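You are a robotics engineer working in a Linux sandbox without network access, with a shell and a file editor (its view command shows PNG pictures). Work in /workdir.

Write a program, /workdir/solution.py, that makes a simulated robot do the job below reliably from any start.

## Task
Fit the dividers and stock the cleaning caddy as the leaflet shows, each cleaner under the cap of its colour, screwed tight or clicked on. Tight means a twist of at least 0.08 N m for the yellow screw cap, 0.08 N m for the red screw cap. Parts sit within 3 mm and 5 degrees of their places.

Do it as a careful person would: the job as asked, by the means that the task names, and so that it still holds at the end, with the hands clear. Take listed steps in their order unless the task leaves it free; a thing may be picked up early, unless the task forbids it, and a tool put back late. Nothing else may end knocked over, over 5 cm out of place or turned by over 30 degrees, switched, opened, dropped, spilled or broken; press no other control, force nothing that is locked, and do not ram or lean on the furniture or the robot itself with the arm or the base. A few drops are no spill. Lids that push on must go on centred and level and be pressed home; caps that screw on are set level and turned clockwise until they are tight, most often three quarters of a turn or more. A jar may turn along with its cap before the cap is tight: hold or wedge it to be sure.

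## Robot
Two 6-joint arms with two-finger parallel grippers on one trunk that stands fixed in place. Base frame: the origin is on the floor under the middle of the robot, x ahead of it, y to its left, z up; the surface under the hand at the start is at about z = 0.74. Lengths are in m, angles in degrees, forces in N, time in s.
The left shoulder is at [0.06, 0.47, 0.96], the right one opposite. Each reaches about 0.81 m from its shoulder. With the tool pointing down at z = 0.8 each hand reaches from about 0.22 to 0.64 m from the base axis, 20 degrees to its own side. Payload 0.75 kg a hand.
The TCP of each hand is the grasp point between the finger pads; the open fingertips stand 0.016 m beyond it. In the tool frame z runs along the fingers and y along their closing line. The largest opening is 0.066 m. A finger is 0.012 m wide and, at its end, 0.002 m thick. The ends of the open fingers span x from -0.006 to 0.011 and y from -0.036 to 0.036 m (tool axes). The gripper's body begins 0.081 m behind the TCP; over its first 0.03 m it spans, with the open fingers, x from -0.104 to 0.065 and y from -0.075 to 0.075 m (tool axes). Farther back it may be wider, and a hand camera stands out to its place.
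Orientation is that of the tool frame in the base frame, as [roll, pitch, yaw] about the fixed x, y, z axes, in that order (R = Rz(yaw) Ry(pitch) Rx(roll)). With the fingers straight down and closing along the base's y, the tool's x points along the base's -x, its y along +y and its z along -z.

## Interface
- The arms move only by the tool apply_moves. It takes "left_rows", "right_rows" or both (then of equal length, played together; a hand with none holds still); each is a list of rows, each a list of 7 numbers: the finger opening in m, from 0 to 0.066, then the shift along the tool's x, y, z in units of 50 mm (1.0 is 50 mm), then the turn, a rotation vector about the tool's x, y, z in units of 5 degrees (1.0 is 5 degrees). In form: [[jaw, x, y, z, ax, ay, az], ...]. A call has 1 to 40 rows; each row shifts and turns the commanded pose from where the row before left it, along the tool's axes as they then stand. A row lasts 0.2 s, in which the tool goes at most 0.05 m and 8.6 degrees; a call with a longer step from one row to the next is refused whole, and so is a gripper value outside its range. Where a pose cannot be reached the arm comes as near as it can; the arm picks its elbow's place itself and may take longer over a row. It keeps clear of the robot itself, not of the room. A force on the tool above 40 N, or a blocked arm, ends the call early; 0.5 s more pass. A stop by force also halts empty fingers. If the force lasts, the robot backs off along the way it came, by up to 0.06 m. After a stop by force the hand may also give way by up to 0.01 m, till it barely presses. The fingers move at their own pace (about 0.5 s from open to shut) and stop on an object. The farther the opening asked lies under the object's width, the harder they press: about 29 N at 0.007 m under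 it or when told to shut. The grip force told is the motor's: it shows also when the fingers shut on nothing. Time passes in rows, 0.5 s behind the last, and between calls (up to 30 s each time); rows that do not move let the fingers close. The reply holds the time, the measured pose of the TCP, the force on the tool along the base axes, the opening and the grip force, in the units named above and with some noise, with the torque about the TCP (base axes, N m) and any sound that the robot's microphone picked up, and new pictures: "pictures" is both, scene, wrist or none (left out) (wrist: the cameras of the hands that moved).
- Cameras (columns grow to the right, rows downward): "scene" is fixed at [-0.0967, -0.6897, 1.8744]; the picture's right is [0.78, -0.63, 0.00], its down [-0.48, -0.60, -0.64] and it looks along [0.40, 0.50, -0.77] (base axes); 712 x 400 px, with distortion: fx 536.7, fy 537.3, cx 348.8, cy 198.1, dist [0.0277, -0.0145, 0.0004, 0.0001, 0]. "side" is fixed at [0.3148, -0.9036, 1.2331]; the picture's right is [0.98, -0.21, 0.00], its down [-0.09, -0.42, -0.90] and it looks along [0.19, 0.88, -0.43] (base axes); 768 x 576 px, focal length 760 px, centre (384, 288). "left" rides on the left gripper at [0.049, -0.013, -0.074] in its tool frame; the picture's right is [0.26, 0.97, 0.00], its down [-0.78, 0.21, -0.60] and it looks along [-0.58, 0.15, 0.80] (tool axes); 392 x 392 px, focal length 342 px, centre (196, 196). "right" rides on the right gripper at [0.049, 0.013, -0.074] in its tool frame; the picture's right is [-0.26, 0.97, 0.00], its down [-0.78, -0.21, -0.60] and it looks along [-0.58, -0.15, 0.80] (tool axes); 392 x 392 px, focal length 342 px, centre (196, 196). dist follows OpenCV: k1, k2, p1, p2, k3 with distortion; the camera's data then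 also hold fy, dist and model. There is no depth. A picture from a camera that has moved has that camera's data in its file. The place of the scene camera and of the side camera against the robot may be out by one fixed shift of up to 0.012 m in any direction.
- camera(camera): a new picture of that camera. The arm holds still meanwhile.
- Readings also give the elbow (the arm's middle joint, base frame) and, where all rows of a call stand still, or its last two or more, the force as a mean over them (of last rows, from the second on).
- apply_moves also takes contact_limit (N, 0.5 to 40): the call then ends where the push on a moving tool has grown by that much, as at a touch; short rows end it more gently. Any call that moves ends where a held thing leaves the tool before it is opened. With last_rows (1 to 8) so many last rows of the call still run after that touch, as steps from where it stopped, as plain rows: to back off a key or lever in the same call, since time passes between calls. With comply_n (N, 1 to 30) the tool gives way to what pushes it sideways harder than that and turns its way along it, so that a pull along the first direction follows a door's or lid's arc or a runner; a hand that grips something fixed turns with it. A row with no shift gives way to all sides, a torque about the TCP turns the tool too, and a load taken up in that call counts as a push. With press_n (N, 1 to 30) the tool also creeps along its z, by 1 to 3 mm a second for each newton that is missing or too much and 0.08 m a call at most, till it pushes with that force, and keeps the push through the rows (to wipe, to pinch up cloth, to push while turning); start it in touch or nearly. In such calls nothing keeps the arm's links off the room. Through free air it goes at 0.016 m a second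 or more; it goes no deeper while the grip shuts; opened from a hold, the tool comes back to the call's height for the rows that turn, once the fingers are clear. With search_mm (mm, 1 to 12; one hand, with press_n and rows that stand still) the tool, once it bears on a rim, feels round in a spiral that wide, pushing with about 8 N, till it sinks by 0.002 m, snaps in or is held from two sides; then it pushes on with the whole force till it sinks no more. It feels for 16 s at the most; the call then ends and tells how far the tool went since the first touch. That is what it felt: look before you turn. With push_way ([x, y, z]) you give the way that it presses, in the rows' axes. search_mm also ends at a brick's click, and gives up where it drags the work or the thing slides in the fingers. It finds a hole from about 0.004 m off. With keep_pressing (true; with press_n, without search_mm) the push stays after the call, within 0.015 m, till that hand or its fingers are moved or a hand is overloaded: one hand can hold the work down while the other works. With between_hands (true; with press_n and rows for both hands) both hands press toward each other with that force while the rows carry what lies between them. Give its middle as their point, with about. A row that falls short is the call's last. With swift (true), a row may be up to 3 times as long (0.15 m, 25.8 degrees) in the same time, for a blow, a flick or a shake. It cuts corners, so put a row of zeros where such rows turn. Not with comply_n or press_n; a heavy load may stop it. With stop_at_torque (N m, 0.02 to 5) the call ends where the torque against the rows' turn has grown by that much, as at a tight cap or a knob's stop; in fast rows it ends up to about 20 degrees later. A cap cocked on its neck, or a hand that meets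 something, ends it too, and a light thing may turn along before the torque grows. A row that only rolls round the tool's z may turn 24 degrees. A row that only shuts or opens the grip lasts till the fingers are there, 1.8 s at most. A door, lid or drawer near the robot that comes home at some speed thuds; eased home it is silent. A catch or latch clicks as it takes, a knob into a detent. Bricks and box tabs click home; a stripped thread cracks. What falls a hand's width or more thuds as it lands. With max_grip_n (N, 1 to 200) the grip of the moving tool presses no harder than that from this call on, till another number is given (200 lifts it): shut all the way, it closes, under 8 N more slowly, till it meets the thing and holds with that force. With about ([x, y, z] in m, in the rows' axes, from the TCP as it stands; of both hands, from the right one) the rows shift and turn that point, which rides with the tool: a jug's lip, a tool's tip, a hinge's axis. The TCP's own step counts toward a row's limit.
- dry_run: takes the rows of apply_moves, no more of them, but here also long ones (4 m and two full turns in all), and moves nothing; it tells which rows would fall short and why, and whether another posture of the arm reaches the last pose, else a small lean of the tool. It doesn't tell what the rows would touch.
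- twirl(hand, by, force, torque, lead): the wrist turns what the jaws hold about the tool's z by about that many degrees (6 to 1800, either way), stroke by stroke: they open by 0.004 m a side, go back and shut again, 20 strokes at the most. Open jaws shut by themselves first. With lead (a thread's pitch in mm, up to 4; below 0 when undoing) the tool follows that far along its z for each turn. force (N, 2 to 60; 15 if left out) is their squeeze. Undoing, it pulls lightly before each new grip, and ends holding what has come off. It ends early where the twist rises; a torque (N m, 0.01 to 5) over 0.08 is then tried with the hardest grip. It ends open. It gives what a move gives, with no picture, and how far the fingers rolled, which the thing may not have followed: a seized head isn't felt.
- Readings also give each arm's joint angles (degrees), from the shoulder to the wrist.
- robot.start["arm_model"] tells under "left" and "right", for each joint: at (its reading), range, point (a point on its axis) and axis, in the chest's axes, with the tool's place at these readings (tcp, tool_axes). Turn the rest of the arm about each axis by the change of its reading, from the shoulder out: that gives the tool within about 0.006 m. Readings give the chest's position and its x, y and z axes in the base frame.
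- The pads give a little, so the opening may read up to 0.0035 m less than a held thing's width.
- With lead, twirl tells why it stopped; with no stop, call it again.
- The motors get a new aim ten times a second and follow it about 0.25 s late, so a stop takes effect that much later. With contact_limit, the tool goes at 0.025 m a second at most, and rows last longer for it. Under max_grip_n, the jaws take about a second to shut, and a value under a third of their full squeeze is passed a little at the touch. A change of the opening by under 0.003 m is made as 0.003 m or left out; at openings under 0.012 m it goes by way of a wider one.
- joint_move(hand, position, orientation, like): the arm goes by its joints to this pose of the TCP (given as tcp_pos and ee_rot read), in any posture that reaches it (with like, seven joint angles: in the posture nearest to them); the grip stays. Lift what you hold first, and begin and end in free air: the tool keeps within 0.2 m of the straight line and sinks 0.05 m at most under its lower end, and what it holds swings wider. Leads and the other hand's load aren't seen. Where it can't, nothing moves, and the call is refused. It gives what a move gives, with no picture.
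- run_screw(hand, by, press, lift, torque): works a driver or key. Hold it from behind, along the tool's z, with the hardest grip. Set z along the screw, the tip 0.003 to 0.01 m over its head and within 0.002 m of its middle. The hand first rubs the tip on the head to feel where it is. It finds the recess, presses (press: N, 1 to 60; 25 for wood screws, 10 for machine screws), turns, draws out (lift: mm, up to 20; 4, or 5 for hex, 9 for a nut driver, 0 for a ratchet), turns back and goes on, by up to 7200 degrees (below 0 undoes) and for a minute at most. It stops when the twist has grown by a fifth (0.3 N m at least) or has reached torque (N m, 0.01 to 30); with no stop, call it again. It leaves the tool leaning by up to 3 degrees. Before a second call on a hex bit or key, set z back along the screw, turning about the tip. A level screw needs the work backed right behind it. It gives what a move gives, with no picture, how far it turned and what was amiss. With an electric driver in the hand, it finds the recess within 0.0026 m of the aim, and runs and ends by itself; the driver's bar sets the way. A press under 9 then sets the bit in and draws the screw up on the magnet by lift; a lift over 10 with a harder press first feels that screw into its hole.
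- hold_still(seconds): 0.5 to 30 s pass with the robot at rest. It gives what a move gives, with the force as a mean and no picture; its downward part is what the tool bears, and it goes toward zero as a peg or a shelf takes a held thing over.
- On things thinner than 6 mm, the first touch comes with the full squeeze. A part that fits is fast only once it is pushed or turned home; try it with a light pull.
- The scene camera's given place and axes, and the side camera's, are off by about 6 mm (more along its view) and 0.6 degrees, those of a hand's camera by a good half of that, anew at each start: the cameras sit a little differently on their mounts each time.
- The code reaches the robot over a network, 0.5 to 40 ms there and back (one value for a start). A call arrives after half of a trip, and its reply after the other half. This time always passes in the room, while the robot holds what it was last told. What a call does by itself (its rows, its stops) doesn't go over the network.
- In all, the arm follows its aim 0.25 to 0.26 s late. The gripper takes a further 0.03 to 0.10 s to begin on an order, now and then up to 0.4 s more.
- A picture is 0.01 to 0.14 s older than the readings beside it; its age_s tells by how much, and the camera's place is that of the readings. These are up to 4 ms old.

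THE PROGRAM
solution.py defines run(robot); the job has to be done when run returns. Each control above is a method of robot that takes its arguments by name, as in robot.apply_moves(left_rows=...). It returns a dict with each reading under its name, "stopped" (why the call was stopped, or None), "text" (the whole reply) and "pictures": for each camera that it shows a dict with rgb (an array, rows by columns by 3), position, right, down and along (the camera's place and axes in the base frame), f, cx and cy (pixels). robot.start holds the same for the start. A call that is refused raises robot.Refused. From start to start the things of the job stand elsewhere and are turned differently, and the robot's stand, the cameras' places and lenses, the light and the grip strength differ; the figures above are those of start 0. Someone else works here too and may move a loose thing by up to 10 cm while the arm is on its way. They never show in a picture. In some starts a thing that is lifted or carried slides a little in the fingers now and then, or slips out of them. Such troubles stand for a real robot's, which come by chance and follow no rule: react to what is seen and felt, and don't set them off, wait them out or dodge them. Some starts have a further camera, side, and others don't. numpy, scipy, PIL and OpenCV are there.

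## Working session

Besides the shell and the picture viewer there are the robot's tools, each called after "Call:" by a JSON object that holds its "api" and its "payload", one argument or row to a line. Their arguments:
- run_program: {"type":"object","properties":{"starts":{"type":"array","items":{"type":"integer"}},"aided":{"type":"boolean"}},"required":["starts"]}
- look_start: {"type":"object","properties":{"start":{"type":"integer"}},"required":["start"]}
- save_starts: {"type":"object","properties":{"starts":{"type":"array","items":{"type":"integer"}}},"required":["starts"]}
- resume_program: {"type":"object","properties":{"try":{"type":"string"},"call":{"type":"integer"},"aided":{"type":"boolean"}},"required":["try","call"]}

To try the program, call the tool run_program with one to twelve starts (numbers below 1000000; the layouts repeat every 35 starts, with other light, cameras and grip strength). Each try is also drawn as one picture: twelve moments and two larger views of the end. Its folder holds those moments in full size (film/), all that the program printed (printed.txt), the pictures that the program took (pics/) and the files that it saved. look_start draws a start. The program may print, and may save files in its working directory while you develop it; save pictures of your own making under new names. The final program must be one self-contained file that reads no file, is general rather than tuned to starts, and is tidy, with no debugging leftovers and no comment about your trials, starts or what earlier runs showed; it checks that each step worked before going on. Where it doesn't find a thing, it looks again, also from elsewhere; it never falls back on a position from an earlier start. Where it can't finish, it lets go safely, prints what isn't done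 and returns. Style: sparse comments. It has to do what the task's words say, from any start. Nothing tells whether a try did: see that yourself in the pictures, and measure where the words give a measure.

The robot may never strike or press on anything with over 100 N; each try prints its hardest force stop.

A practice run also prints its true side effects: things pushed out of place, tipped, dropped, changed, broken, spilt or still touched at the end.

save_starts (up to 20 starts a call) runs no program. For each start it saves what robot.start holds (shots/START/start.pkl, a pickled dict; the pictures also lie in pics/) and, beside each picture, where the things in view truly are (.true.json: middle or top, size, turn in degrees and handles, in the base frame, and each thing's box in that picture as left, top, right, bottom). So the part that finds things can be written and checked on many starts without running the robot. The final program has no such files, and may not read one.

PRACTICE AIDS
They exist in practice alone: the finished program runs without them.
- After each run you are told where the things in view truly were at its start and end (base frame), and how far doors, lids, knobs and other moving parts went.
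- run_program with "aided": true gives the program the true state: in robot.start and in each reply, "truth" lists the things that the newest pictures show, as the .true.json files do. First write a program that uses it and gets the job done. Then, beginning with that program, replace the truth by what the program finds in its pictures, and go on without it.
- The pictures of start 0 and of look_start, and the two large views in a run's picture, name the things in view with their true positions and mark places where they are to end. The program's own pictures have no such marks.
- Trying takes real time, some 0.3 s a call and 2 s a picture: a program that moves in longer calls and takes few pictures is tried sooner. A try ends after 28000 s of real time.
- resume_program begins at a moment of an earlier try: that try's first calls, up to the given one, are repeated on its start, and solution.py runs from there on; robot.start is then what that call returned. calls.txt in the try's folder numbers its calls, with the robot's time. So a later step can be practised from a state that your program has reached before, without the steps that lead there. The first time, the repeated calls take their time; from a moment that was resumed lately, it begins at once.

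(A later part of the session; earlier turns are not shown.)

```bash
cd /workdir && cat src/a_geom.py src/b_things.py src/c_pic.py
```

```text
from collections import namedtuple
from functools import lru_cache
from itertools import product

import cv2
import numpy as np
from scipy.linalg import block_diag
from scipy.spatial import ConvexHull
from scipy.spatial.transform import Rotation

MM = 0.001
DEG = np.pi / 180
UP = np.array([0.0, 0.0, 1.0])
TABLE = 0.74


def rot(v):
    return cv2.Rodrigues(np.asarray(v, float))[0]


def rotvec(R):
    return Rotation.from_matrix(R).as_rotvec()


def frame(p=(0, 0, 0), R=None):
    T = np.eye(4)
    T[:3, 3] = p
    if R is not None:
        T[:3, :3] = R
    return T


def standing(x, y, z, yaw=0.0):
    return frame((x, y, z), rot(UP * yaw))


def inv(T):
    return frame(-T[:3, :3].T @ T[:3, 3], T[:3, :3].T)


def carry(T, X):
    return np.asarray(X) @ T[:3, :3].T + T[:3, 3]


def nudge(T, d):
    """Shift a pose by d[:3] and turn it about its own origin by d[3:], both in the outer frame."""
    return frame(T[:3, 3] + d[:3], rot(d[3:]) @ T[:3, :3])


def gap(A, B):
    return np.r_[B[:3, 3] - A[:3, 3], rotvec(B[:3, :3] @ A[:3, :3].T)]


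def heading(T):
    return np.arctan2(T[1, 0] - T[0, 1], T[0, 0] + T[1, 1])


def tilt(T):
    return np.arccos(np.clip(abs(T[2, 2]), 0, 1))


def wrap(a, period=2 * np.pi):
    return (a + period / 2) % period - period / 2


def norm(v):
    return float(np.linalg.norm(v))


def ramp(x, lo, hi):
    return np.clip((x - lo) / (hi - lo), 0, 1)


def spread(side, height, lean, yaw):
    """Standard deviations of a pose, from mm and degrees."""
    return np.array([side * MM, side * MM, height * MM, lean * DEG, lean * DEG, yaw * DEG])


def skew(v):
    return np.array([[0, -v[2], v[1]], [v[2], 0, -v[0]], [-v[1], v[0], 0]])


class Solid:
    """A convex piece of a thing: its corners in mm, its paint, and whether its outline is measured."""

    def __init__(self, corners, paint, traced=True):
        self.verts = np.asarray(corners, float) * MM
        self.paint, self.traced = paint, traced
        planes = ConvexHull(self.verts).equations
        self.planes = planes[np.unique(planes.round(6), axis=0, return_index=True)[1]]
        self.centre = (self.verts.min(0) + self.verts.max(0)) / 2
        self.radius = np.linalg.norm(self.verts - self.centre, axis=1).max()

    def distance(self, points):
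        return (points @ self.planes[:, :3].T + self.planes[:, 3]).max(1).min()

    def hit(self, origin, rays):
        t = np.full(len(rays), np.inf)
        to = self.centre - origin
        near = np.flatnonzero(to @ to - (rays @ to) ** 2 < self.radius ** 2)
        if len(near):
            slope = rays[near] @ self.planes[:, :3].T
            slope[slope == 0] = 1e-12
            cross = -(self.planes[:, :3] @ origin + self.planes[:, 3]) / slope
            enter = np.where(slope < 0, cross, -np.inf).max(1)
            leave = np.where(slope > 0, cross, np.inf).min(1)
            ok = (enter < leave) & (enter > 0)
            t[near[ok]] = enter[ok]
        return t


def block(xs, ys, zs):
    return [(x, y, z) for x in xs for y in ys for z in zs]


def lathe(*rings):
    a = np.arange(40) * np.pi / 20
    return np.vstack([np.c_[r * np.cos(a), r * np.sin(a), np.full(40, z)] for r, z in rings])


def rounded(half, radius, z):
    a = np.concatenate([(k + np.linspace(0, 1, 4)) * np.pi / 2 for k in range(4)])
    side = np.repeat([(1, 1), (-1, 1), (-1, -1), (1, -1)], 4, axis=0)
    return np.c_[side * (np.asarray(half) - radius) + radius * np.c_[np.cos(a), np.sin(a)], np.full(16, z)]
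def caddy_shape():
    solids = [Solid(block((-102, 102), (-67, 67), (0, 4)), "white", traced=False),
              Solid(block((-44, 44), (-69.2, -68.9), (15.5, 48.4)), "teal")]
    for s in (1, -1):
        solids += [Solid(block((-104.2, 104.2), (s * 66.3, s * 68.9), (0, 62.3)), "white"),
                   Solid(block((s * 101.6, s * 104.2), (-68.9, 68.9), (0, 62.3)), "white"),
                   Solid(block((s * 104.2, s * 116.4), (-39.4, 39.4), (58.5, 62)), "white")]
    return solids


def long_shape():
    teeth = ((-100.8, -36.8), (-32.2, 32.2), (36.8, 100.8))
    return [Solid(block((-100.8, 100.8), (-1.5, 1.5), (0, 27.5)), "teal")] + [
        Solid(block(xs, (-1.5, 1.5), (26, 55.9)), "teal") for xs in teeth]


def short_shape():
    return [Solid(block((-65.4, 65.4), (-1.5, 1.5), (28.3, 55.9)), "teal")] + [
        Solid(block((s * 2.3, s * 65.4), (-1.5, 1.5), (0, 30)), "teal") for s in (1, -1)]


def bottle_shape(colour):
    body = [rounded(24.6, 2.2, 0), rounded(26.6, 4.2, 2), rounded(26.6, 4.2, 83.8), rounded(23, 1, 87.4)]
    return [Solid(np.vstack(body), colour), Solid(lathe((25, 87.4), (11.7, 101)), colour),
            Solid(lathe((11.7, 101), (11.7, 110.6)), colour), Solid(lathe((10.7, 110.6), (10.7, 110.8)), "metal")]


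def can_shape(colour):
    return [Solid(lathe((24.7, 0), (24.7, 101.4), (23.7, 102.4)), colour),
            Solid(lathe((21.2, 102.4), (10.9, 115.4)), "metal"), Solid(lathe((5.2, 115.4), (5.2, 125)), "metal")]


def shaker_shape(colour):
    return [Solid(lathe((26.7, 0), (26.7, 84.1), (25.7, 85.1)), colour),
            Solid(lathe((23.3, 85.1), (23.3, 94), (22.3, 95)), "metal")]


def cap_shape(colour, radius, height):
    return [Solid(lathe((radius, 0), (radius, height - 0.6), (radius - 0.6, height)), colour)]


@lru_cache(maxsize=None)
def finger_shapes(jaw, traced):
    y = jaw / MM / 2
    tips = [Solid(block((-1.35, 8.28), (s * y, s * (y + 2.63)), (14.9,))
                  + block((-22.7, 20.5), (s * (y + 5.8), s * (y + 28.1)), (-45,)), "dark", traced) for s in (1, -1)]
    return tips + [Solid(block((-25, 25), (s * (y + 5), s * (y + 36)), (-45, -66)), "dark", False) for s in (1, -1)]


GRIPPER = [Solid(block(*spans), "dark", False) for spans in (
    ((-25, 25), (-75, 75), (-115, -78)), ((25, 68), (-25, 25), (-102, -80)),
    ((-115, -25), (-22, 22), (-160, -100)), ((-30, 30), (-35, 35), (-230, -115)))]
ROBOT_STAND = Solid(block((-300, 190), (-700, 700), (600, 823)), "dark", False)
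KEEP_OUT = Solid(block((-300, 190), (-700, 700), (600, 845)), "dark", False)

# the leaflet's plan, seen from the label: colour, kind, column and row, in the order of its steps
STOCK = (("yellow", "bottle", -1, 1), ("blue", "can", 0, 1), ("orange", "can", 1, 1),
         ("green", "shaker", -1, -1), ("purple", "shaker", 0, -1), ("red", "bottle", 1, -1))
CELL = (69 * MM, 34 * MM)
CADDY_FLOOR = 4 * MM
CADDY_RIM = 62 * MM
TRAY = 4 * MM
CLEANER_SHAPES = {"bottle": bottle_shape, "can": can_shape, "shaker": shaker_shape}
CAP_SIZES = {"bottle": (17.5, 19.0), "can": (24.9, 31.8), "shaker": (27.4, 14.9)}
CAP_SEATS = {"bottle": 96 * MM, "can": 102 * MM, "shaker": 83 * MM}
# the range of hue in degrees, and the saturation from which a paint counts
HUES = {"red": (-11, 15, 0.33), "orange": (14, 40, 0.38), "yellow": (36, 68, 0.36), "green": (72, 145, 0.3),
        "teal": (167, 197, 0.34), "blue": (196, 236, 0.28), "purple": (243, 301, 0.26)}
OPPONENT = np.array([[0.23, 0.23, 0.23], [0.707, -0.707, 0.0], [0.408, 0.408, -0.816]], np.float32)


class Picture:
    def __init__(self, data):
        self.rgb = data["rgb"]
        self.size = np.array(self.rgb.shape[1::-1])
        self.focal = np.array([data["f"], data.get("fy", data["f"])])
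        self.middle = np.array([data["cx"], data["cy"]]) - 0.5
        self.dist = np.asarray(data.get("dist", np.zeros(5)), float)
        axes = np.linalg.svd(np.c_[data["right"], data["down"], data["along"]])
        self.given = frame(data["position"], axes[0] @ axes[2])
        img = cv2.GaussianBlur(self.rgb.astype(np.float32), (0, 0), 0.7)
        self.colour = img @ OPPONENT.T
        hue, sat, val = cv2.split(cv2.cvtColor(img / 255, cv2.COLOR_RGB2HSV))
        self.paint = {}
        for name, (low, high, least) in HUES.items():
            off, width = wrap(hue - (low + high) / 2, 360), (high - low) / 2
            if name == "orange":  # where red is clipped, orange drifts toward yellow
                off = np.where(off > 0, off * ramp(img[..., 0], 262, 238), off)
            self.paint[name] = (ramp(np.abs(off), width + 3.5, width - 3.5) * ramp(sat, least - 0.1, least + 0.1)
                                * ramp(sat * val, 0.03, 0.09))
        glare = 0.48 * ramp(np.abs(hue - 184), 16, 9) * ramp(sat, 0.12, 0.24) * ramp(val, 0.2, 0.3)
        self.paint["teal"] = np.maximum(self.paint["teal"], glare)
        warmth = img[..., 0] / (img[..., 1] + 1)
        self.paint["white"] = ramp(warmth, 0.8, 1.0) * ramp(sat, 0.3, 0.2) * ramp(val, 0.12, 0.3)
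        self.paint["metal"] = self.paint["white"] * 0.6
        self.paint["dark"] = ramp(val, 0.55, 0.15) * ramp(sat * val, 0.16, 0.08)

    def project(self, Q):
        xy = Q[:, :2] / Q[:, 2:]
        if self.dist.any():
            k1, k2, p1, p2, k3 = self.dist
            x, y = xy.T
            r = np.minimum(x * x + y * y, 1.5)
            s = 1 + r * (k1 + r * (k2 + r * k3))
            xy = np.c_[x * s + 2 * p1 * x * y + p2 * (r + 2 * x * x), y * s + p1 * (r + 2 * y * y) + 2 * p2 * x * y]
        return xy * self.focal + self.middle

    def flow(self, Q, centre):
        """How the points' pixels move with a shift of their thing and a turn about its centre."""
        shift = np.zeros((len(Q), 2, 3))
        shift[:, 0, 0], shift[:, 1, 1], shift[:, :, 2] = 1, 1, -Q[:, :2] / Q[:, 2:]
        shift *= self.focal[:, None] / Q[:, 2, None, None]
        return np.concatenate([shift, np.cross((Q - centre)[:, None], shift)], axis=2)

    def rays(self, uv):
        xy = (np.asarray(uv, float).reshape(-1, 2) - self.middle) / self.focal
        if self.dist.any():
            xy = cv2.undistortPoints(xy[:, None], np.eye(3), self.dist)[:, 0]
        d = np.c_[xy, np.ones(len(xy))]
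        return d / np.linalg.norm(d, axis=1, keepdims=True)

    def inside(self, uv, margin=3):
        return ((uv > margin) & (uv < self.size - 1 - margin)).all(-1)


def sample(img, uv):
    shape = uv.shape[:-1]
    flat = uv.reshape(-1, uv.shape[-2], 2).astype(np.float32)
    out = cv2.remap(img, flat, None, cv2.INTER_LINEAR, borderMode=cv2.BORDER_REPLICATE)
    return out.reshape(shape + img.shape[2:])


def cast(pieces, rays):
    """The nearest piece along each camera ray (-1 for none); pieces are (name, solid, pose in the camera)."""
    depth, which = np.full(len(rays), np.inf), np.full(len(rays), -1)
    last = None
    for k, (name, solid, T) in enumerate(pieces):
        if T is not last:
            origin, local, last = inv(T)[:3, 3], rays @ T[:3, :3], T
        t = solid.hit(origin, local)
        closer = t < depth
        depth[closer], which[closer] = t[closer], k
    return which, depth


class Outline:
    """Points on the visible borders of one thing, as a camera should see them."""

    def __init__(self, pic, thing, T, others):
        pieces = [(thing.name, solid, T) for solid in thing.solids] + others
        rims = [self.rim(pic, solid, T, k) for k, solid in enumerate(thing.solids) if solid.traced]
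        rim = np.vstack(rims)
        self.X, self.normal, self.owner = rim[:, :3], rim[:, 3:5], rim[:, 5].astype(int)
        self.follow(pic, T)
        self.keep(pic.inside(self.uv))
        if not len(self.uv):
            return
        paints = np.array([p[1].paint for p in pieces] + ["none"])
        own = np.arange(len(pieces) + 1) < len(thing.solids)
        probes = pic.rays(self.uv + np.array([-0.7, 0.7, 3.0, -3.0])[:, None, None] * self.normal)
        distance = np.linalg.norm(self.Q, axis=1)
        which, depth = cast(pieces, np.vstack([probes, self.Q / distance[:, None]]))
        within, beside, beyond, deeper = which.reshape(5, -1)[:4]
        self.inner, self.outer = paints[self.owner], paints[beside]
        self.keep(own[within] & (paints[within] == self.inner) & (self.outer != self.inner) & (self.outer != "dark")
                  & (distance < depth[-len(distance):] + 1.5 * MM) & (paints[beyond] == self.outer)
                  & ((paints[deeper] != "dark") | (self.inner == "dark")))

    @staticmethod
    def rim(pic, solid, T, owner):
        Q = carry(T, solid.verts)
        if Q[:, 2].min() < 0.008:
            return np.zeros((0, 6))
        uv = pic.project(Q)
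        a = cv2.convexHull(uv.astype(np.float32), returnPoints=False)[:, 0]
        b = np.roll(a, -1)
        side = uv[b] - uv[a]
        length = np.linalg.norm(side, axis=1) + 1e-9
        ends = np.cumsum(length)
        s = np.arange(2, min(ends[-1], 6000), 4)
        e = np.searchsorted(ends, s)
        f = 1 - (ends[e] - s) / length[e]
        f = (f / Q[b[e], 2] / (f / Q[b[e], 2] + (1 - f) / Q[a[e], 2]))[:, None]
        normal = side[e, ::-1] * [1, -1] / length[e, None]
        normal *= np.sign(((uv[a[e]] - uv.mean(0)) * normal).sum(1))[:, None]
        return np.c_[solid.verts[a[e]] * (1 - f) + solid.verts[b[e]] * f, normal, np.full(len(s), owner)]

    def keep(self, mask):
        for key, value in list(vars(self).items()):
            setattr(self, key, value[mask])

    def follow(self, pic, T):
        self.Q = carry(T, self.X)
        self.uv = pic.project(self.Q)
        self.flow = pic.flow(self.Q, T[:3, 3])

    def contrast(self, pic, inside, outside, rows=slice(None)):
        """How well the paints at these pairs of places suit the borders; one row for each point."""
        total = np.zeros(inside.shape[:2], np.float32)
        for names, sign in ((self.inner[rows], 1), (self.outer[rows], -1)):
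            for name in set(names) - {"none"}:
                at = names == name
                weight = 0.3 if name in ("white", "metal") and sign < 0 else 1
                total[at] += sign * weight * (sample(pic.paint[name], inside[at]) - sample(pic.paint[name], outside[at]))
        return np.clip(total, 0, 1) * pic.inside(inside, 0) * pic.inside(outside, 0)

    def align(self, pic, S):
        """A rough change of pose, drawn from the covariance S, that lays the outline on the paint."""
        rows = slice(None, None, 1 + len(self.uv) // 90)
        flow, uv, normal = self.flow[rows], self.uv[rows, None], self.normal[rows, None]
        rng, root = np.random.default_rng(0), np.linalg.cholesky(S)
        mean, scatter = np.zeros(6), 1.4 * np.eye(6)
        for _ in range(5):
            draws = mean + np.vstack([np.zeros(6), rng.normal(size=(500, 6))]) @ scatter.T
            moved = (flow @ root @ draws.T).transpose(0, 2, 1)
            reach = np.clip(0.5 * moved.std(1).mean(), 2, 8)
            at = uv + moved
            score = sum(self.contrast(pic, at - d * normal, at + d * normal, rows).mean(0) for d in (reach, reach / 2))
            best = draws[np.argsort(0.006 * (draws ** 2).sum(1) - score)[:25]]
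            mean = best.mean(0)
            scatter = np.linalg.cholesky(np.cov(best.T) + 0.12 * scatter @ scatter.T)
        return root @ best[:5].mean(0)

    def search(self, pic, reach):
        """The two likeliest borders on each normal: their offsets in pixels and their weights."""
        line = self.uv[:, None] + np.arange(-reach - 3, reach + 4)[:, None] * self.normal[:, None]
        along = self.normal[:, None, ::-1] * [1, -1]
        colour = sum(sample(pic.colour, line + k * along) for k in (-1.2, 0, 1.2)) / 3
        slope = np.linalg.norm(colour[:, 3:-1] - colour[:, 1:-3], axis=2) / 2
        n = line.shape[1]
        step = sum(self.contrast(pic, line[:, 3 - k:n - 3 - k], line[:, 3 + k:n - 3 + k]) for k in (2, 3)) / 2
        left, mid, right = slope[:, :-2], slope[:, 1:-1], slope[:, 2:]
        score = ((mid >= left) & (mid > right)) * ramp(step, 0.05, 0.6) * mid / (mid + 4) * ramp(mid, 1.0, 2.5)
        offset = np.arange(-reach, reach + 1) + 0.5 * (left - right) / np.minimum(left - 2 * mid + right, -1e-6)
        best = np.argsort(-score, axis=1)[:, :2]
        return np.take_along_axis(offset, best, 1), np.take_along_axis(score, best, 1)


Fit = namedtuple("Fit", "step information share points")


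def trace(pic, thing, start, S, others, within=None):
    """Fit a thing's outline from the pose start, known to the covariance S; within limits its shift in pixels."""
    outline = Outline(pic, thing, start, others)
    if len(outline.uv) < 14:
        return None
    T, search = start, S
    if within:
        flow = outline.flow.mean(0)
        search = S - S @ flow.T @ np.linalg.solve(flow @ S @ flow.T + within ** 2 * np.eye(2), flow @ S)
    if np.einsum("nij,jk,nik->n", outline.flow, search, outline.flow).mean() > 2.5 ** 2:
        T = nudge(start, outline.align(pic, search))
        outline = Outline(pic, thing, T, others)
    # the seventh unknown is how far blur swells the outline
    prior = block_diag(np.linalg.inv(S), 1 / 0.35 ** 2)
    for reach, width in ((7, 3.0), (5, 1.6), (3, 0.9), (3, 0.7)):
        if width == 0.9 and norm(gap(start, T) * [1, 1, 1, 0.1, 0.1, 0.1]) > 2 * MM:
            outline = Outline(pic, thing, T, others)
        n = len(outline.uv)
        if n < 14:
            return None
        offsets, scores = outline.search(pic, reach)
        J = np.c_[np.einsum("ni,nij->nj", outline.normal, outline.flow), np.ones(n)]
        so_far, step = np.r_[gap(start, T), 0], np.zeros(7)
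        variance = (0.5 * width) ** 2 * max(1, n / 30)
        for _ in range(4):
            miss = offsets - (J @ step)[:, None]
            weights = scores / (1 + (miss / width) ** 2) ** 2
            pick = np.arange(n), weights.argmax(1)
            H = J.T @ (J * weights[pick][:, None]) / variance
            step = np.linalg.solve(H + prior, J.T @ (weights * offsets)[pick] / variance - prior @ so_far)
        T = nudge(T, step[:6])
        outline.follow(pic, T)
    good = ((np.abs(miss) < 1.1) & (scores > 0.08)).any(1)
    information = H[:6, :6] - np.outer(H[:6, 6], H[6, :6]) / (H[6, 6] + prior[6, 6])
    return Fit(gap(start, T), information, good.mean(), n)
```

```bash
cd /workdir && cat src/d_belief.py src/e_arm.py src/f_scene.py
```

```text
def lever(R, p):
    """Maps a shift, and a turn about p, both in the axes R, to a twist about the base origin."""
    return np.block([[R, skew(p) @ R], [np.zeros((3, 3)), R]])


class Belief:
    """A Kalman filter over the errors of both arms, of their cameras and of every thing's pose."""

    def __init__(self):
        self.P, self.members = np.zeros((0, 0)), []

    def enrol(self, member, sigmas):
        first = len(self.P)
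        self.P = block_diag(self.P, np.diag(sigmas ** 2))
        self.members.append(member)
        return np.arange(first, len(self.P))

    def fade(self, slots, keep, sigmas):
        self.P[slots] *= keep
        self.P[:, slots] *= keep
        self.P[slots, slots] += sigmas ** 2

    def between(self, camera, node):
        """The node's pose in the camera, how the errors bear on it, and its covariance."""
        C, T = camera.where(), node.where()
        G = np.linalg.solve(lever(C[:3, :3], T[:3, 3]), node.jacobian() - camera.jacobian())
        return inv(C) @ T, G, G @ self.P @ G.T + np.diag(spread(0.1, 0.1, 0.05, 0.05) ** 2)

    def fuse(self, G, S, fit):
        PG, H = self.P @ G.T, fit.information
        change = PG @ np.linalg.solve(S, fit.step)
        self.P -= PG @ np.linalg.solve(np.eye(6) + H @ S, H) @ PG.T
        self.P = (self.P + self.P.T) / 2
        for member in self.members:
            member.correct(change[member.slots])


class Node:
    """An estimated pose, held in the frame of the hand or thing that carries it."""

    def __init__(self, belief, name, solids=(), pose=None, parent=None, sigmas=np.zeros(6)):
        self.belief, self.name, self.solids, self.pose, self.parent = belief, name, solids, pose, parent
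        self.slots = belief.enrol(self, sigmas)

    def where(self):
        return self.pose if self.parent is None else self.parent.where() @ self.pose

    def jacobian(self):
        J = np.zeros((6, len(self.belief.P))) if self.parent is None else self.parent.jacobian()
        axes = np.eye(3) if self.parent is None else self.parent.where()[:3, :3]
        J[:, self.slots] += lever(axes, self.where()[:3, 3])
        return J

    def correct(self, change):
        if self.pose is not None:
            self.pose = nudge(self.pose, change)

    def loosen(self, sigmas):
        self.belief.fade(self.slots, 1, sigmas)

    def put(self, pose, sigmas, parent=None):
        self.pose, self.parent = pose, parent
        self.belief.fade(self.slots, 0, sigmas)

    def hand_to(self, parent):
        T, J, P = self.where(), self.jacobian(), self.belief.P
        if parent is None:
            M = np.linalg.solve(lever(np.eye(3), T[:3, 3]), J)
        else:
            M = np.linalg.solve(lever(parent.where()[:3, :3], T[:3, 3]), J - parent.jacobian())
            T = inv(parent.where()) @ T
        P[self.slots] = M @ P
        P[:, self.slots] = P @ M.T
        self.pose, self.parent = T, parent


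class Thing(Node):
    def __init__(self, belief, name, kind, paint, solids):
        super().__init__(belief, name, solids)
        self.kind, self.paint, self.seat = kind, paint, None
        corners = np.vstack([solid.verts for solid in solids])
        self.half, self.height = corners.max(0)[:2], corners[:, 2].max()
        self.middle = UP * self.height / 2
        self.radius = np.linalg.norm(corners - self.middle, axis=1).max()

    def rides_on(self, carrier):
        return self.parent is carrier or isinstance(self.parent, Thing) and self.parent.rides_on(carrier)

    def centre(self):
        return carry(self.where(), self.middle)

    def top(self):
        return carry(self.where(), UP * self.height)
UPPER, FORE, HAND, CROOK = 0.3, 0.3, 0.1997, 0.06
LOWEST = np.array([-170, -60, 19, -150, 14, -168]) * DEG
HIGHEST = np.array([170, 66, 150, 150, 120, 168]) * DEG
FRICTION = np.array([0.15, 0.9, 0.6, 0.2, 0.3, 0.15]) * DEG
ARM_ERRORS = np.r_[np.array([1.5, 1.5, 1.5, 3, 3, 3]) * DEG, spread(4, 4, 0.5, 0.5)]
WOBBLE = spread(0.8, 0.8, 0.2, 0.2)
MOUNT_ERRORS = spread(3, 3, 0.4, 0.4)


def about(axis, angle):
    return rot(np.eye(3)[axis] * angle)


def pointing(yaw, lean=0.0, roll=0.0):
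    """Tool axes, fingers down: lean swings them toward yaw, about their closing line; roll swings them leftward."""
    return about(2, yaw) @ about(0, roll) @ about(1, -lean) @ np.diag([-1.0, 1, -1])


class Arm:
    """One arm: its kinematics, the errors of its readings, and the aim that its motors hold."""

    def __init__(self, belief, name, start):
        self.belief, self.name, self.side = belief, name, 1 if name == "right" else -1
        self.shoulder = np.round(np.add(start["chest position"], start["arm_model"][name]["point"][1]), 3)
        self.errors, self.sag = np.zeros(18), np.zeros(6)
        self.slots = belief.enrol(self, np.r_[ARM_ERRORS, WOBBLE])
        self.read, self.held, self.gripped = self.reading(start), None, 0.0
        self.sense(start)
        self.aim, self.jaw = self.read, self.width
        self.mount = inv(self.read) @ Picture(start["pictures"][name]).given
        self.camera = Node(belief, name + " camera", pose=self.mount, parent=self, sigmas=MOUNT_ERRORS)
        self.fingers = Node(belief, name + " fingers", pose=np.eye(4), parent=self)

    def reading(self, reply):
        turn = Rotation.from_euler("xyz", reply[self.name + "_ee_rot"], degrees=True)
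        return frame(reply[self.name + "_tcp_pos"], turn.as_matrix())

    def sense(self, reply):
        self.q = np.radians(reply[self.name + "_joint angles"])[[0, 1, 3, 4, 5, 6]]
        self.width, self.force = reply[self.name + "_grip_width"], np.array(reply[self.name + "_contact_force"])
        self.stands_at(self.reading(reply))

    def stands_at(self, read):
        keep = self.likeness(read)
        self.errors[12:] *= keep
        self.belief.fade(self.slots[12:], keep, WOBBLE * np.sqrt(1 - keep ** 2) * (2 if self.held else 1))
        self.belief.fade(self.slots[:6], 1, np.full(6, 0.03 * DEG) * np.sqrt(1 - keep ** 2))
        q = self.solve(read)
        self.read, self.q = read, self.q if q is None else q

    def took(self, pic):
        self.stands_at(pic.given @ inv(self.mount))

    def likeness(self, T):
        d = gap(self.read, T)
        return np.exp(-(norm(d[:3]) + 0.2 * norm(d[3:])) / 0.25)

    def chain(self, q):
        """The tool's pose, and a point and the axis of each joint."""
        s = self.side
        waist = about(2, s * q[0])
        upper = waist @ about(1, q[1])
        fore = upper @ about(1, q[2] - np.pi / 2)
        rolled = fore @ about(0, s * q[3])
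        hand = rolled @ about(1, q[4]) @ about(0, s * q[5])
        elbow = self.shoulder + upper @ (CROOK, 0, UPPER)
        wrist = elbow + FORE * fore[:, 0]
        points = np.array([self.shoulder, self.shoulder, elbow, wrist, wrist, wrist])
        axes = np.array([s * UP, waist[:, 1], waist[:, 1], s * fore[:, 0], rolled[:, 1], s * hand[:, 0]])
        return frame(wrist + HAND * hand[:, 0], hand @ about(1, np.pi / 2)), points, axes

    def solve(self, T):
        w = T[:3, 3] - HAND * T[:3, 2] - self.shoulder
        d, upper, crook = norm(w), np.hypot(CROOK, UPPER), np.arctan2(CROOK, UPPER)
        if not 0.1 < d < upper + FORE:
            return None
        waist = np.arctan2(w[1], w[0])
        shoulder = np.arccos(w[2] / d) - np.arccos((upper ** 2 + d * d - FORE ** 2) / (2 * upper * d)) - crook
        elbow = np.pi - np.arccos((upper ** 2 + FORE ** 2 - d * d) / (2 * upper * FORE)) + crook
        M = (about(2, waist) @ about(1, shoulder + elbow - np.pi / 2)).T @ T[:3, :3] @ about(1, -np.pi / 2)
        return np.array([self.side * waist, shoulder, elbow, self.side * np.arctan2(M[1, 0], -M[2, 0]),
                         np.arccos(np.clip(M[0, 0], -1, 1)), self.side * np.arctan2(M[0, 1], M[0, 2])])

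    def stand(self):
        return nudge(frame(self.shoulder), self.errors[6:12]) @ frame(-self.shoulder)

    def reached(self, q):
        return nudge(self.stand() @ self.chain(q + self.errors[:6])[0], self.errors[12:])

    def where(self):
        return self.reached(self.q)

    def joints(self, T, margin=0.0):
        """The joint readings at which the tool truly is at T, or None if that is out of range."""
        q = self.solve(inv(self.stand()) @ nudge(T, -self.errors[12:] * self.likeness(T)))
        if q is None:
            return None
        q = q - self.errors[:6]
        return q if (q > LOWEST + margin).all() and (q < HIGHEST - margin / 2).all() else None

    def jacobian(self):
        T, points, axes = self.chain(self.q + self.errors[:6])
        J = np.zeros((6, len(self.belief.P)))
        J[:, self.slots] = np.hstack([np.vstack([np.cross(points, axes).T, axes.T]),
                                      lever(np.eye(3), self.shoulder), lever(np.eye(3), T[:3, 3])])
        return J

    def correct(self, change):
        self.errors += change

    def rest(self, q):
        """The middle of the band, about their aim, in which friction lets the joints come to rest."""
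        T, points, _ = self.chain(q)
        out = np.hypot(*(points[3] - self.shoulder)[:2])
        return np.array([0, 1.15 * out, -0.27, 0, 0.17, 0]) * DEG + self.sag

    def rows(self, path):
        """Rows that lead the joints along a path; the aim runs ahead of them by their friction."""
        rows, last, self.way = [], self.q, np.zeros(6)
        for q in path:
            self.way = np.clip(self.way + (q - last) / (0.1 * DEG), -1, 1)
            aim = self.chain(np.maximum(q - self.rest(q) + self.way * FRICTION, LOWEST - 3 * DEG))[0]
            step = inv(self.aim) @ aim
            shift, turn = step[:3, 3], rotvec(step[:3, :3])
            parts = int(max(norm(shift) / 0.048, norm(turn) / (8.3 * DEG))) + 1
            for k in range(parts):
                rows.append([self.jaw, *(rot(-turn * k / parts) @ shift / parts / 0.05), *(turn / parts / (5 * DEG))])
            self.aim, last = aim, q
        return rows

    def learn(self, before):
        """Follow the band's middle from where the joints came to rest after a free move."""
        aimed = self.solve(self.aim)
        if aimed is not None:
            off = wrap(self.q - aimed) - self.rest(self.q)
            moved = (self.q - before) * np.sign(self.way) > 0.15 * DEG
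            beyond = off - np.clip(off, -FRICTION - 0.1 * DEG, FRICTION + 0.1 * DEG)
            self.sag += np.where(moved, 0.3 * (off + np.sign(self.way) * FRICTION - beyond), 0) + beyond
GOOD_FIT = 0.42
DEBUG = False  # dbg


class Scene:
    """The things of the job, and what the hands' cameras tell about them."""

    def __init__(self, start):
        belief = self.belief = Belief()
        self.left, self.right = Arm(belief, "left", start), Arm(belief, "right", start)
        self.arms = (self.left, self.right)
        self.caddy = Thing(belief, "caddy", "caddy", "white", caddy_shape())
        self.dividers = [Thing(belief, "long divider", "divider", "teal", long_shape())] + [
            Thing(belief, f"short divider {k}", "divider", "teal", short_shape()) for k in (1, 2)]
        self.cleaners = [Thing(belief, f"{colour} {kind}", kind, colour, CLEANER_SHAPES[kind](colour))
                         for colour, kind, _, _ in STOCK]
        self.caps = [Thing(belief, f"{colour} cap", "screw cap" if kind == "bottle" else "push cap", colour,
                           cap_shape(colour, *CAP_SIZES[kind])) for colour, kind, _, _ in STOCK]
        self.things = [self.caddy] + self.dividers + self.cleaners + self.caps

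    def known(self):
        return [thing for thing in self.things if thing.pose is not None]

    def pieces(self, C, without=None, toward=None):
        """The solids that a camera at C may see; with toward, only those in line with that thing."""
        back = inv(C)
        pieces = [("stand", ROBOT_STAND, back)]
        for thing in self.known():
            T = back @ thing.where()
            if thing is not without and (toward is None or self.in_line(C[:3, 3], thing, toward)):
                pieces += [(thing.name, solid, T) for solid in thing.solids]
        for arm in self.arms:
            T = back @ arm.where()
            if arm.fingers is not without:
                own = norm(C[:3, 3] - arm.camera.where()[:3, 3]) < MM
                solids = finger_shapes(round(arm.width, 4), False) + ([] if own else GRIPPER)
                pieces += [(arm.name, solid, T) for solid in solids]
        return pieces

    @staticmethod
    def in_line(eye, a, b):
        u, v = a.centre() - eye, b.centre() - eye
        apart = np.arccos(np.clip(u @ v / norm(u) / norm(v), -1, 1))
        return apart < np.arcsin(min(1, a.radius / norm(u))) + np.arcsin(min(1, b.radius / norm(v))) + 0.1

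    def fit(self, arm, pic, node, within=None):
        T, G, S = self.belief.between(arm.camera, node)
        others = self.pieces(arm.camera.where(), node, node if node in self.things else None)
        return G, S, trace(pic, node, T, S, others, within)

    def fit_fingers(self, arm, pic):
        arm.fingers.solids = finger_shapes(round(arm.width, 4), True)
        return self.fit(arm, pic, arm.fingers)

    def in_view(self, arm, pic, thing):
        Q = carry(inv(arm.camera.where()), thing.centre())
        margin = thing.radius / max(Q[2], 0.05) * pic.focal[0] * 0.7
        return Q[2] > 0.03 and norm(Q) < 0.65 and pic.inside(pic.project(Q[None]), -margin)[0]

    def observe(self, arm, pic, things):
        """Refine the things' poses from a picture; returns the share of each one's outline that was found."""
        shares = {}
        for thing in things:
            if thing.pose is None or not self.in_view(arm, pic, thing):
                continue
            G, S, fit = self.fit(arm, pic, thing)
            if fit is None:
                continue
            if fit.share < 0.6 and fit.points > 30:
                saved = self.belief.P.copy()
                thing.loosen(spread(6, 6, 5, 5) if thing.parent in self.arms
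                             else spread(6, 1, 3 if thing.kind == "divider" else 0.5, 4))
                wider = self.fit(arm, pic, thing)
                if wider[2] and wider[2].share > max(0.5, fit.share + 0.15) and wider[2].points > 0.6 * fit.points:
                    G, S, fit = wider
                else:
                    self.belief.P = saved
            if fit.share > GOOD_FIT:
                self.belief.fuse(G, S, fit)
            shares[thing] = fit.share
        return shares

    @staticmethod
    def on_level(C, pic, uv, z):
        rays = pic.rays(uv) @ C[:3, :3].T
        return C[:3, 3] + rays * ((z - C[2, 3]) / np.minimum(rays[:, 2], -0.05))[:, None]

    @staticmethod
    def silhouette(C, pic, thing, pose, paint, grow=0):
        mask, T = np.zeros(pic.rgb.shape[:2], np.uint8), inv(C) @ pose
        for solid in thing.solids:
            Q = carry(T, solid.verts)
            if solid.paint == paint and Q[:, 2].min() > 0.01:
                cv2.fillConvexPoly(mask, cv2.convexHull(np.rint(pic.project(Q)).astype(np.int32)), 1)
        return cv2.dilate(mask, np.ones((2 * grow + 1,) * 2, np.uint8)) > 0

    def unclaimed(self, C, pic, thing):
        """Where the picture has the thing's paint and no other known thing accounts for it."""
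        mask = pic.paint[thing.paint] > 0.5
        for other in self.known():
            if other is not thing and any(solid.paint == thing.paint for solid in other.solids):
                mask &= ~self.silhouette(C, pic, other, other.where(), thing.paint, 3)
        return mask

    def blob_guesses(self, C, pic, thing):
        mask, foot, guesses = self.unclaimed(C, pic, thing), TABLE + TRAY, []
        count, labels, stats, _ = cv2.connectedComponentsWithStats(mask.astype(np.uint8), connectivity=4)
        for k in 1 + np.flatnonzero(stats[1:, cv2.CC_STAT_AREA] > 120):
            blob, options = np.argwhere(labels == k)[:, ::-1], []
            for level in (0.15, 0.3, 0.45, 0.6, 0.75) if thing in self.cleaners else (0.55,):
                points = self.on_level(C, pic, blob, foot + level * thing.height)[:, :2]
                centre, yaw = points.mean(0), 0.0
                if thing.kind == "divider":
                    along = np.linalg.eigh(np.cov(points.T))[1][:, 1]
                    ends = np.percentile((points - centre) @ along, [1, 99])
                    if not 0.55 < np.ptp(ends) / (2 * thing.half[0]) < 1.35:
                        continue
                    centre, yaw = centre + along * ends.mean(), np.arctan2(along[1], along[0])
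                if 0.15 < centre[0] < (0.77 if thing.kind == "divider" else 0.72) and abs(centre[1]) < 0.65:
                    shape = self.silhouette(C, pic, thing, standing(*centre, foot, yaw), thing.paint)
                    covered = (shape & mask).sum()
                    if covered > (0.07 if thing in self.cleaners else 0.15) * shape.sum() and len(blob) < 1.8 * shape.sum():
                        options.append((covered - 0.2 * shape.sum(), centre, yaw))
            if options:
                _, centre, yaw = max(options, key=lambda option: option[0])
                guesses += [(standing(*centre, foot, yaw + turn * DEG), blob)
                            for turn in ((0, 30, -30) if thing.kind == "bottle" else (0,))]
        return guesses

    def caddy_guesses(self, C, pic):
        """Slide the rim's shape, at many headings, over a map of all that is not table."""
        pitch, corner = 4 * MM, np.array([0.05, -0.6])
        cells = np.stack(np.meshgrid(np.arange(190), np.arange(300), indexing="ij"), -1)
        Q = carry(inv(C), np.dstack([corner + cells * pitch, np.full(cells.shape[:2], TABLE + CADDY_RIM)]))
        uv = pic.project(np.maximum(Q, (-9, -9, 0.01)).reshape(-1, 3)).reshape(cells.shape)
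        solid = pic.paint["white"]
        if any(thing.parent is self.caddy for thing in self.known()):
            solid = np.max([solid] + [pic.paint[name] for name in HUES], axis=0)
        seen = pic.inside(uv) * (1 - sample(pic.paint["dark"], uv))
        top = (seen * (sample(solid, uv) - 0.5)).astype(np.float32)
        offsets = np.stack(np.meshgrid(*[np.arange(-38, 39) * pitch] * 2, indexing="ij"), -1)
        peaks = []
        for yaw in np.radians(np.arange(0, 180, 10)):
            out = (np.abs(offsets @ about(2, yaw)[:2, :2]) - (0.105, 0.069)).max(-1)
            inner, ring = out < 0, (out > 0.008) & (out < 0.032)
            score = cv2.filter2D(top, -1, inner / inner.sum() - ring / ring.sum(), borderType=cv2.BORDER_CONSTANT)
            score[int((0.68 - corner[0]) / pitch):] = -1
            cell = np.unravel_index(score.argmax(), score.shape)
            peaks.append((score.max(), standing(*(corner + np.array(cell) * pitch), TABLE, yaw)))
        peaks.sort(key=lambda peak: -peak[0])
        return [(T, None) for score, T in peaks[:4] if score > 0.3]

    def filled(self, C, pic, thing, pose):
        """How much of the thing shows at this pose, and the share of that which has its paint; labels are left out."""
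        T = inv(C) @ pose
        corners = pic.project(np.maximum(np.vstack([carry(T, solid.verts) for solid in thing.solids]), (-9, -9, 0.02)))
        uv = np.stack(np.meshgrid(*np.linspace(corners.min(0), corners.max(0), 30).T), -1).reshape(-1, 2)
        rays = pic.rays(uv)
        which, depth = cast([(thing.name, solid, T) for solid in thing.solids], rays)
        uv, rays, depth, which = (a[which >= 0] for a in (uv, rays, depth, which))
        shown = pic.inside(uv, 0) & (cast(self.pieces(C, thing, thing), rays)[1] > depth)
        plain = shown & (np.array([solid.paint for solid in thing.solids])[which] == thing.paint)
        if thing in self.cleaners:
            plain &= carry(inv(T), rays * depth[:, None])[:, 2] > 0.68 * thing.height
        if plain.sum() < 5:
            return 0.0, 0.0
        return shown.mean(), (sample(pic.paint[thing.paint], uv[None, plain]) > (0.5 if thing is self.caddy else 0.2)).mean()

    def find(self, arm, pic, thing):
        """Search a picture for a thing, wherever it may stand."""
        C, best = arm.camera.where(), None
        before, saved = (thing.pose, thing.parent), self.belief.P.copy()
        sigmas = {"caddy": spread(50, 0.2, 0.1, 8), "divider": spread(50, 1, 0.7, 8),
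                  "bottle": spread(50, 1.5, 0.2, 12)}.get(thing.kind, spread(50, 2, 0.2, 0.5))
        for T, blob in self.caddy_guesses(C, pic) if thing is self.caddy else self.blob_guesses(C, pic, thing):
            thing.put(T, sigmas)
            G, S, fit = self.fit(arm, pic, thing, within=12)
            if fit is None or fit.points < (100 if thing is self.caddy else 25):
                continue
            thing.pose = C @ nudge(inv(C) @ T, fit.step)
            shown, fill = self.filled(C, pic, thing, thing.pose)
            merit = fit.share * ramp(shown, 0.45, 0.65) * (ramp(fill, 0.7, 0.9) if thing in self.caps else ramp(fill, 0.55, 0.8))
            if blob is not None:
                merit *= self.silhouette(C, pic, thing, thing.pose, thing.paint, 2)[blob[:, 1], blob[:, 0]].mean() ** 2
            if DEBUG: print('      ',thing.name,thing.pose[:3,3],'share %.2f n %d shown %.2f fill %.2f merit %.2f'%(fit.share,fit.points,shown,fill,merit),self.crowded(thing))  # dbg
            if merit > (best[0] if best else 0.42) and not self.crowded(thing):
                best = merit, T, G, S, fit
        if best is None:
            (thing.pose, thing.parent), self.belief.P = before, saved
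            return False
        thing.put(best[1], sigmas)
        self.belief.fuse(*best[2:])
        return True

    def crowded(self, thing):
        """Whether this pose would put the thing and another loose one in the same place."""
        for other in self.known():
            if other is not thing and other.parent is None:
                for a, b in ((thing, other), (other, thing)):
                    if (np.abs(carry(inv(a.where()), b.centre())[:2]) < a.half + 0.3 * b.half.min()).all():
                        return True
        return False

    def label_side(self, arm, pic):
        """+1 if the picture shows the label where the caddy's pose has it, -1 if opposite, 0 if it cannot tell."""
        C, T = arm.camera.where(), self.caddy.where()
        for side in (1, -1):
            patch = carry(T, MM * np.array(block(np.arange(-38, 39, 4), (-69.5 * side,), np.arange(20, 45, 4))))
            sight = C[:3, 3] - patch.mean(0)
            if -side * T[:3, 1] @ sight < 0.17 * norm(sight):
                continue
            Q = carry(inv(C), patch)
            distance = np.linalg.norm(Q, axis=1)
            uv = pic.project(Q)
            shown = pic.inside(uv) & (cast(self.pieces(C), Q / distance[:, None])[1] > distance - 3 * MM)
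            if shown.mean() > 0.35:
                teal, white = (sample(pic.paint[name], uv[None, shown]).mean() for name in ("teal", "white"))
                return side if teal > 0.25 else -side if teal < 0.04 and white > 0.5 else 0
        return 0
```

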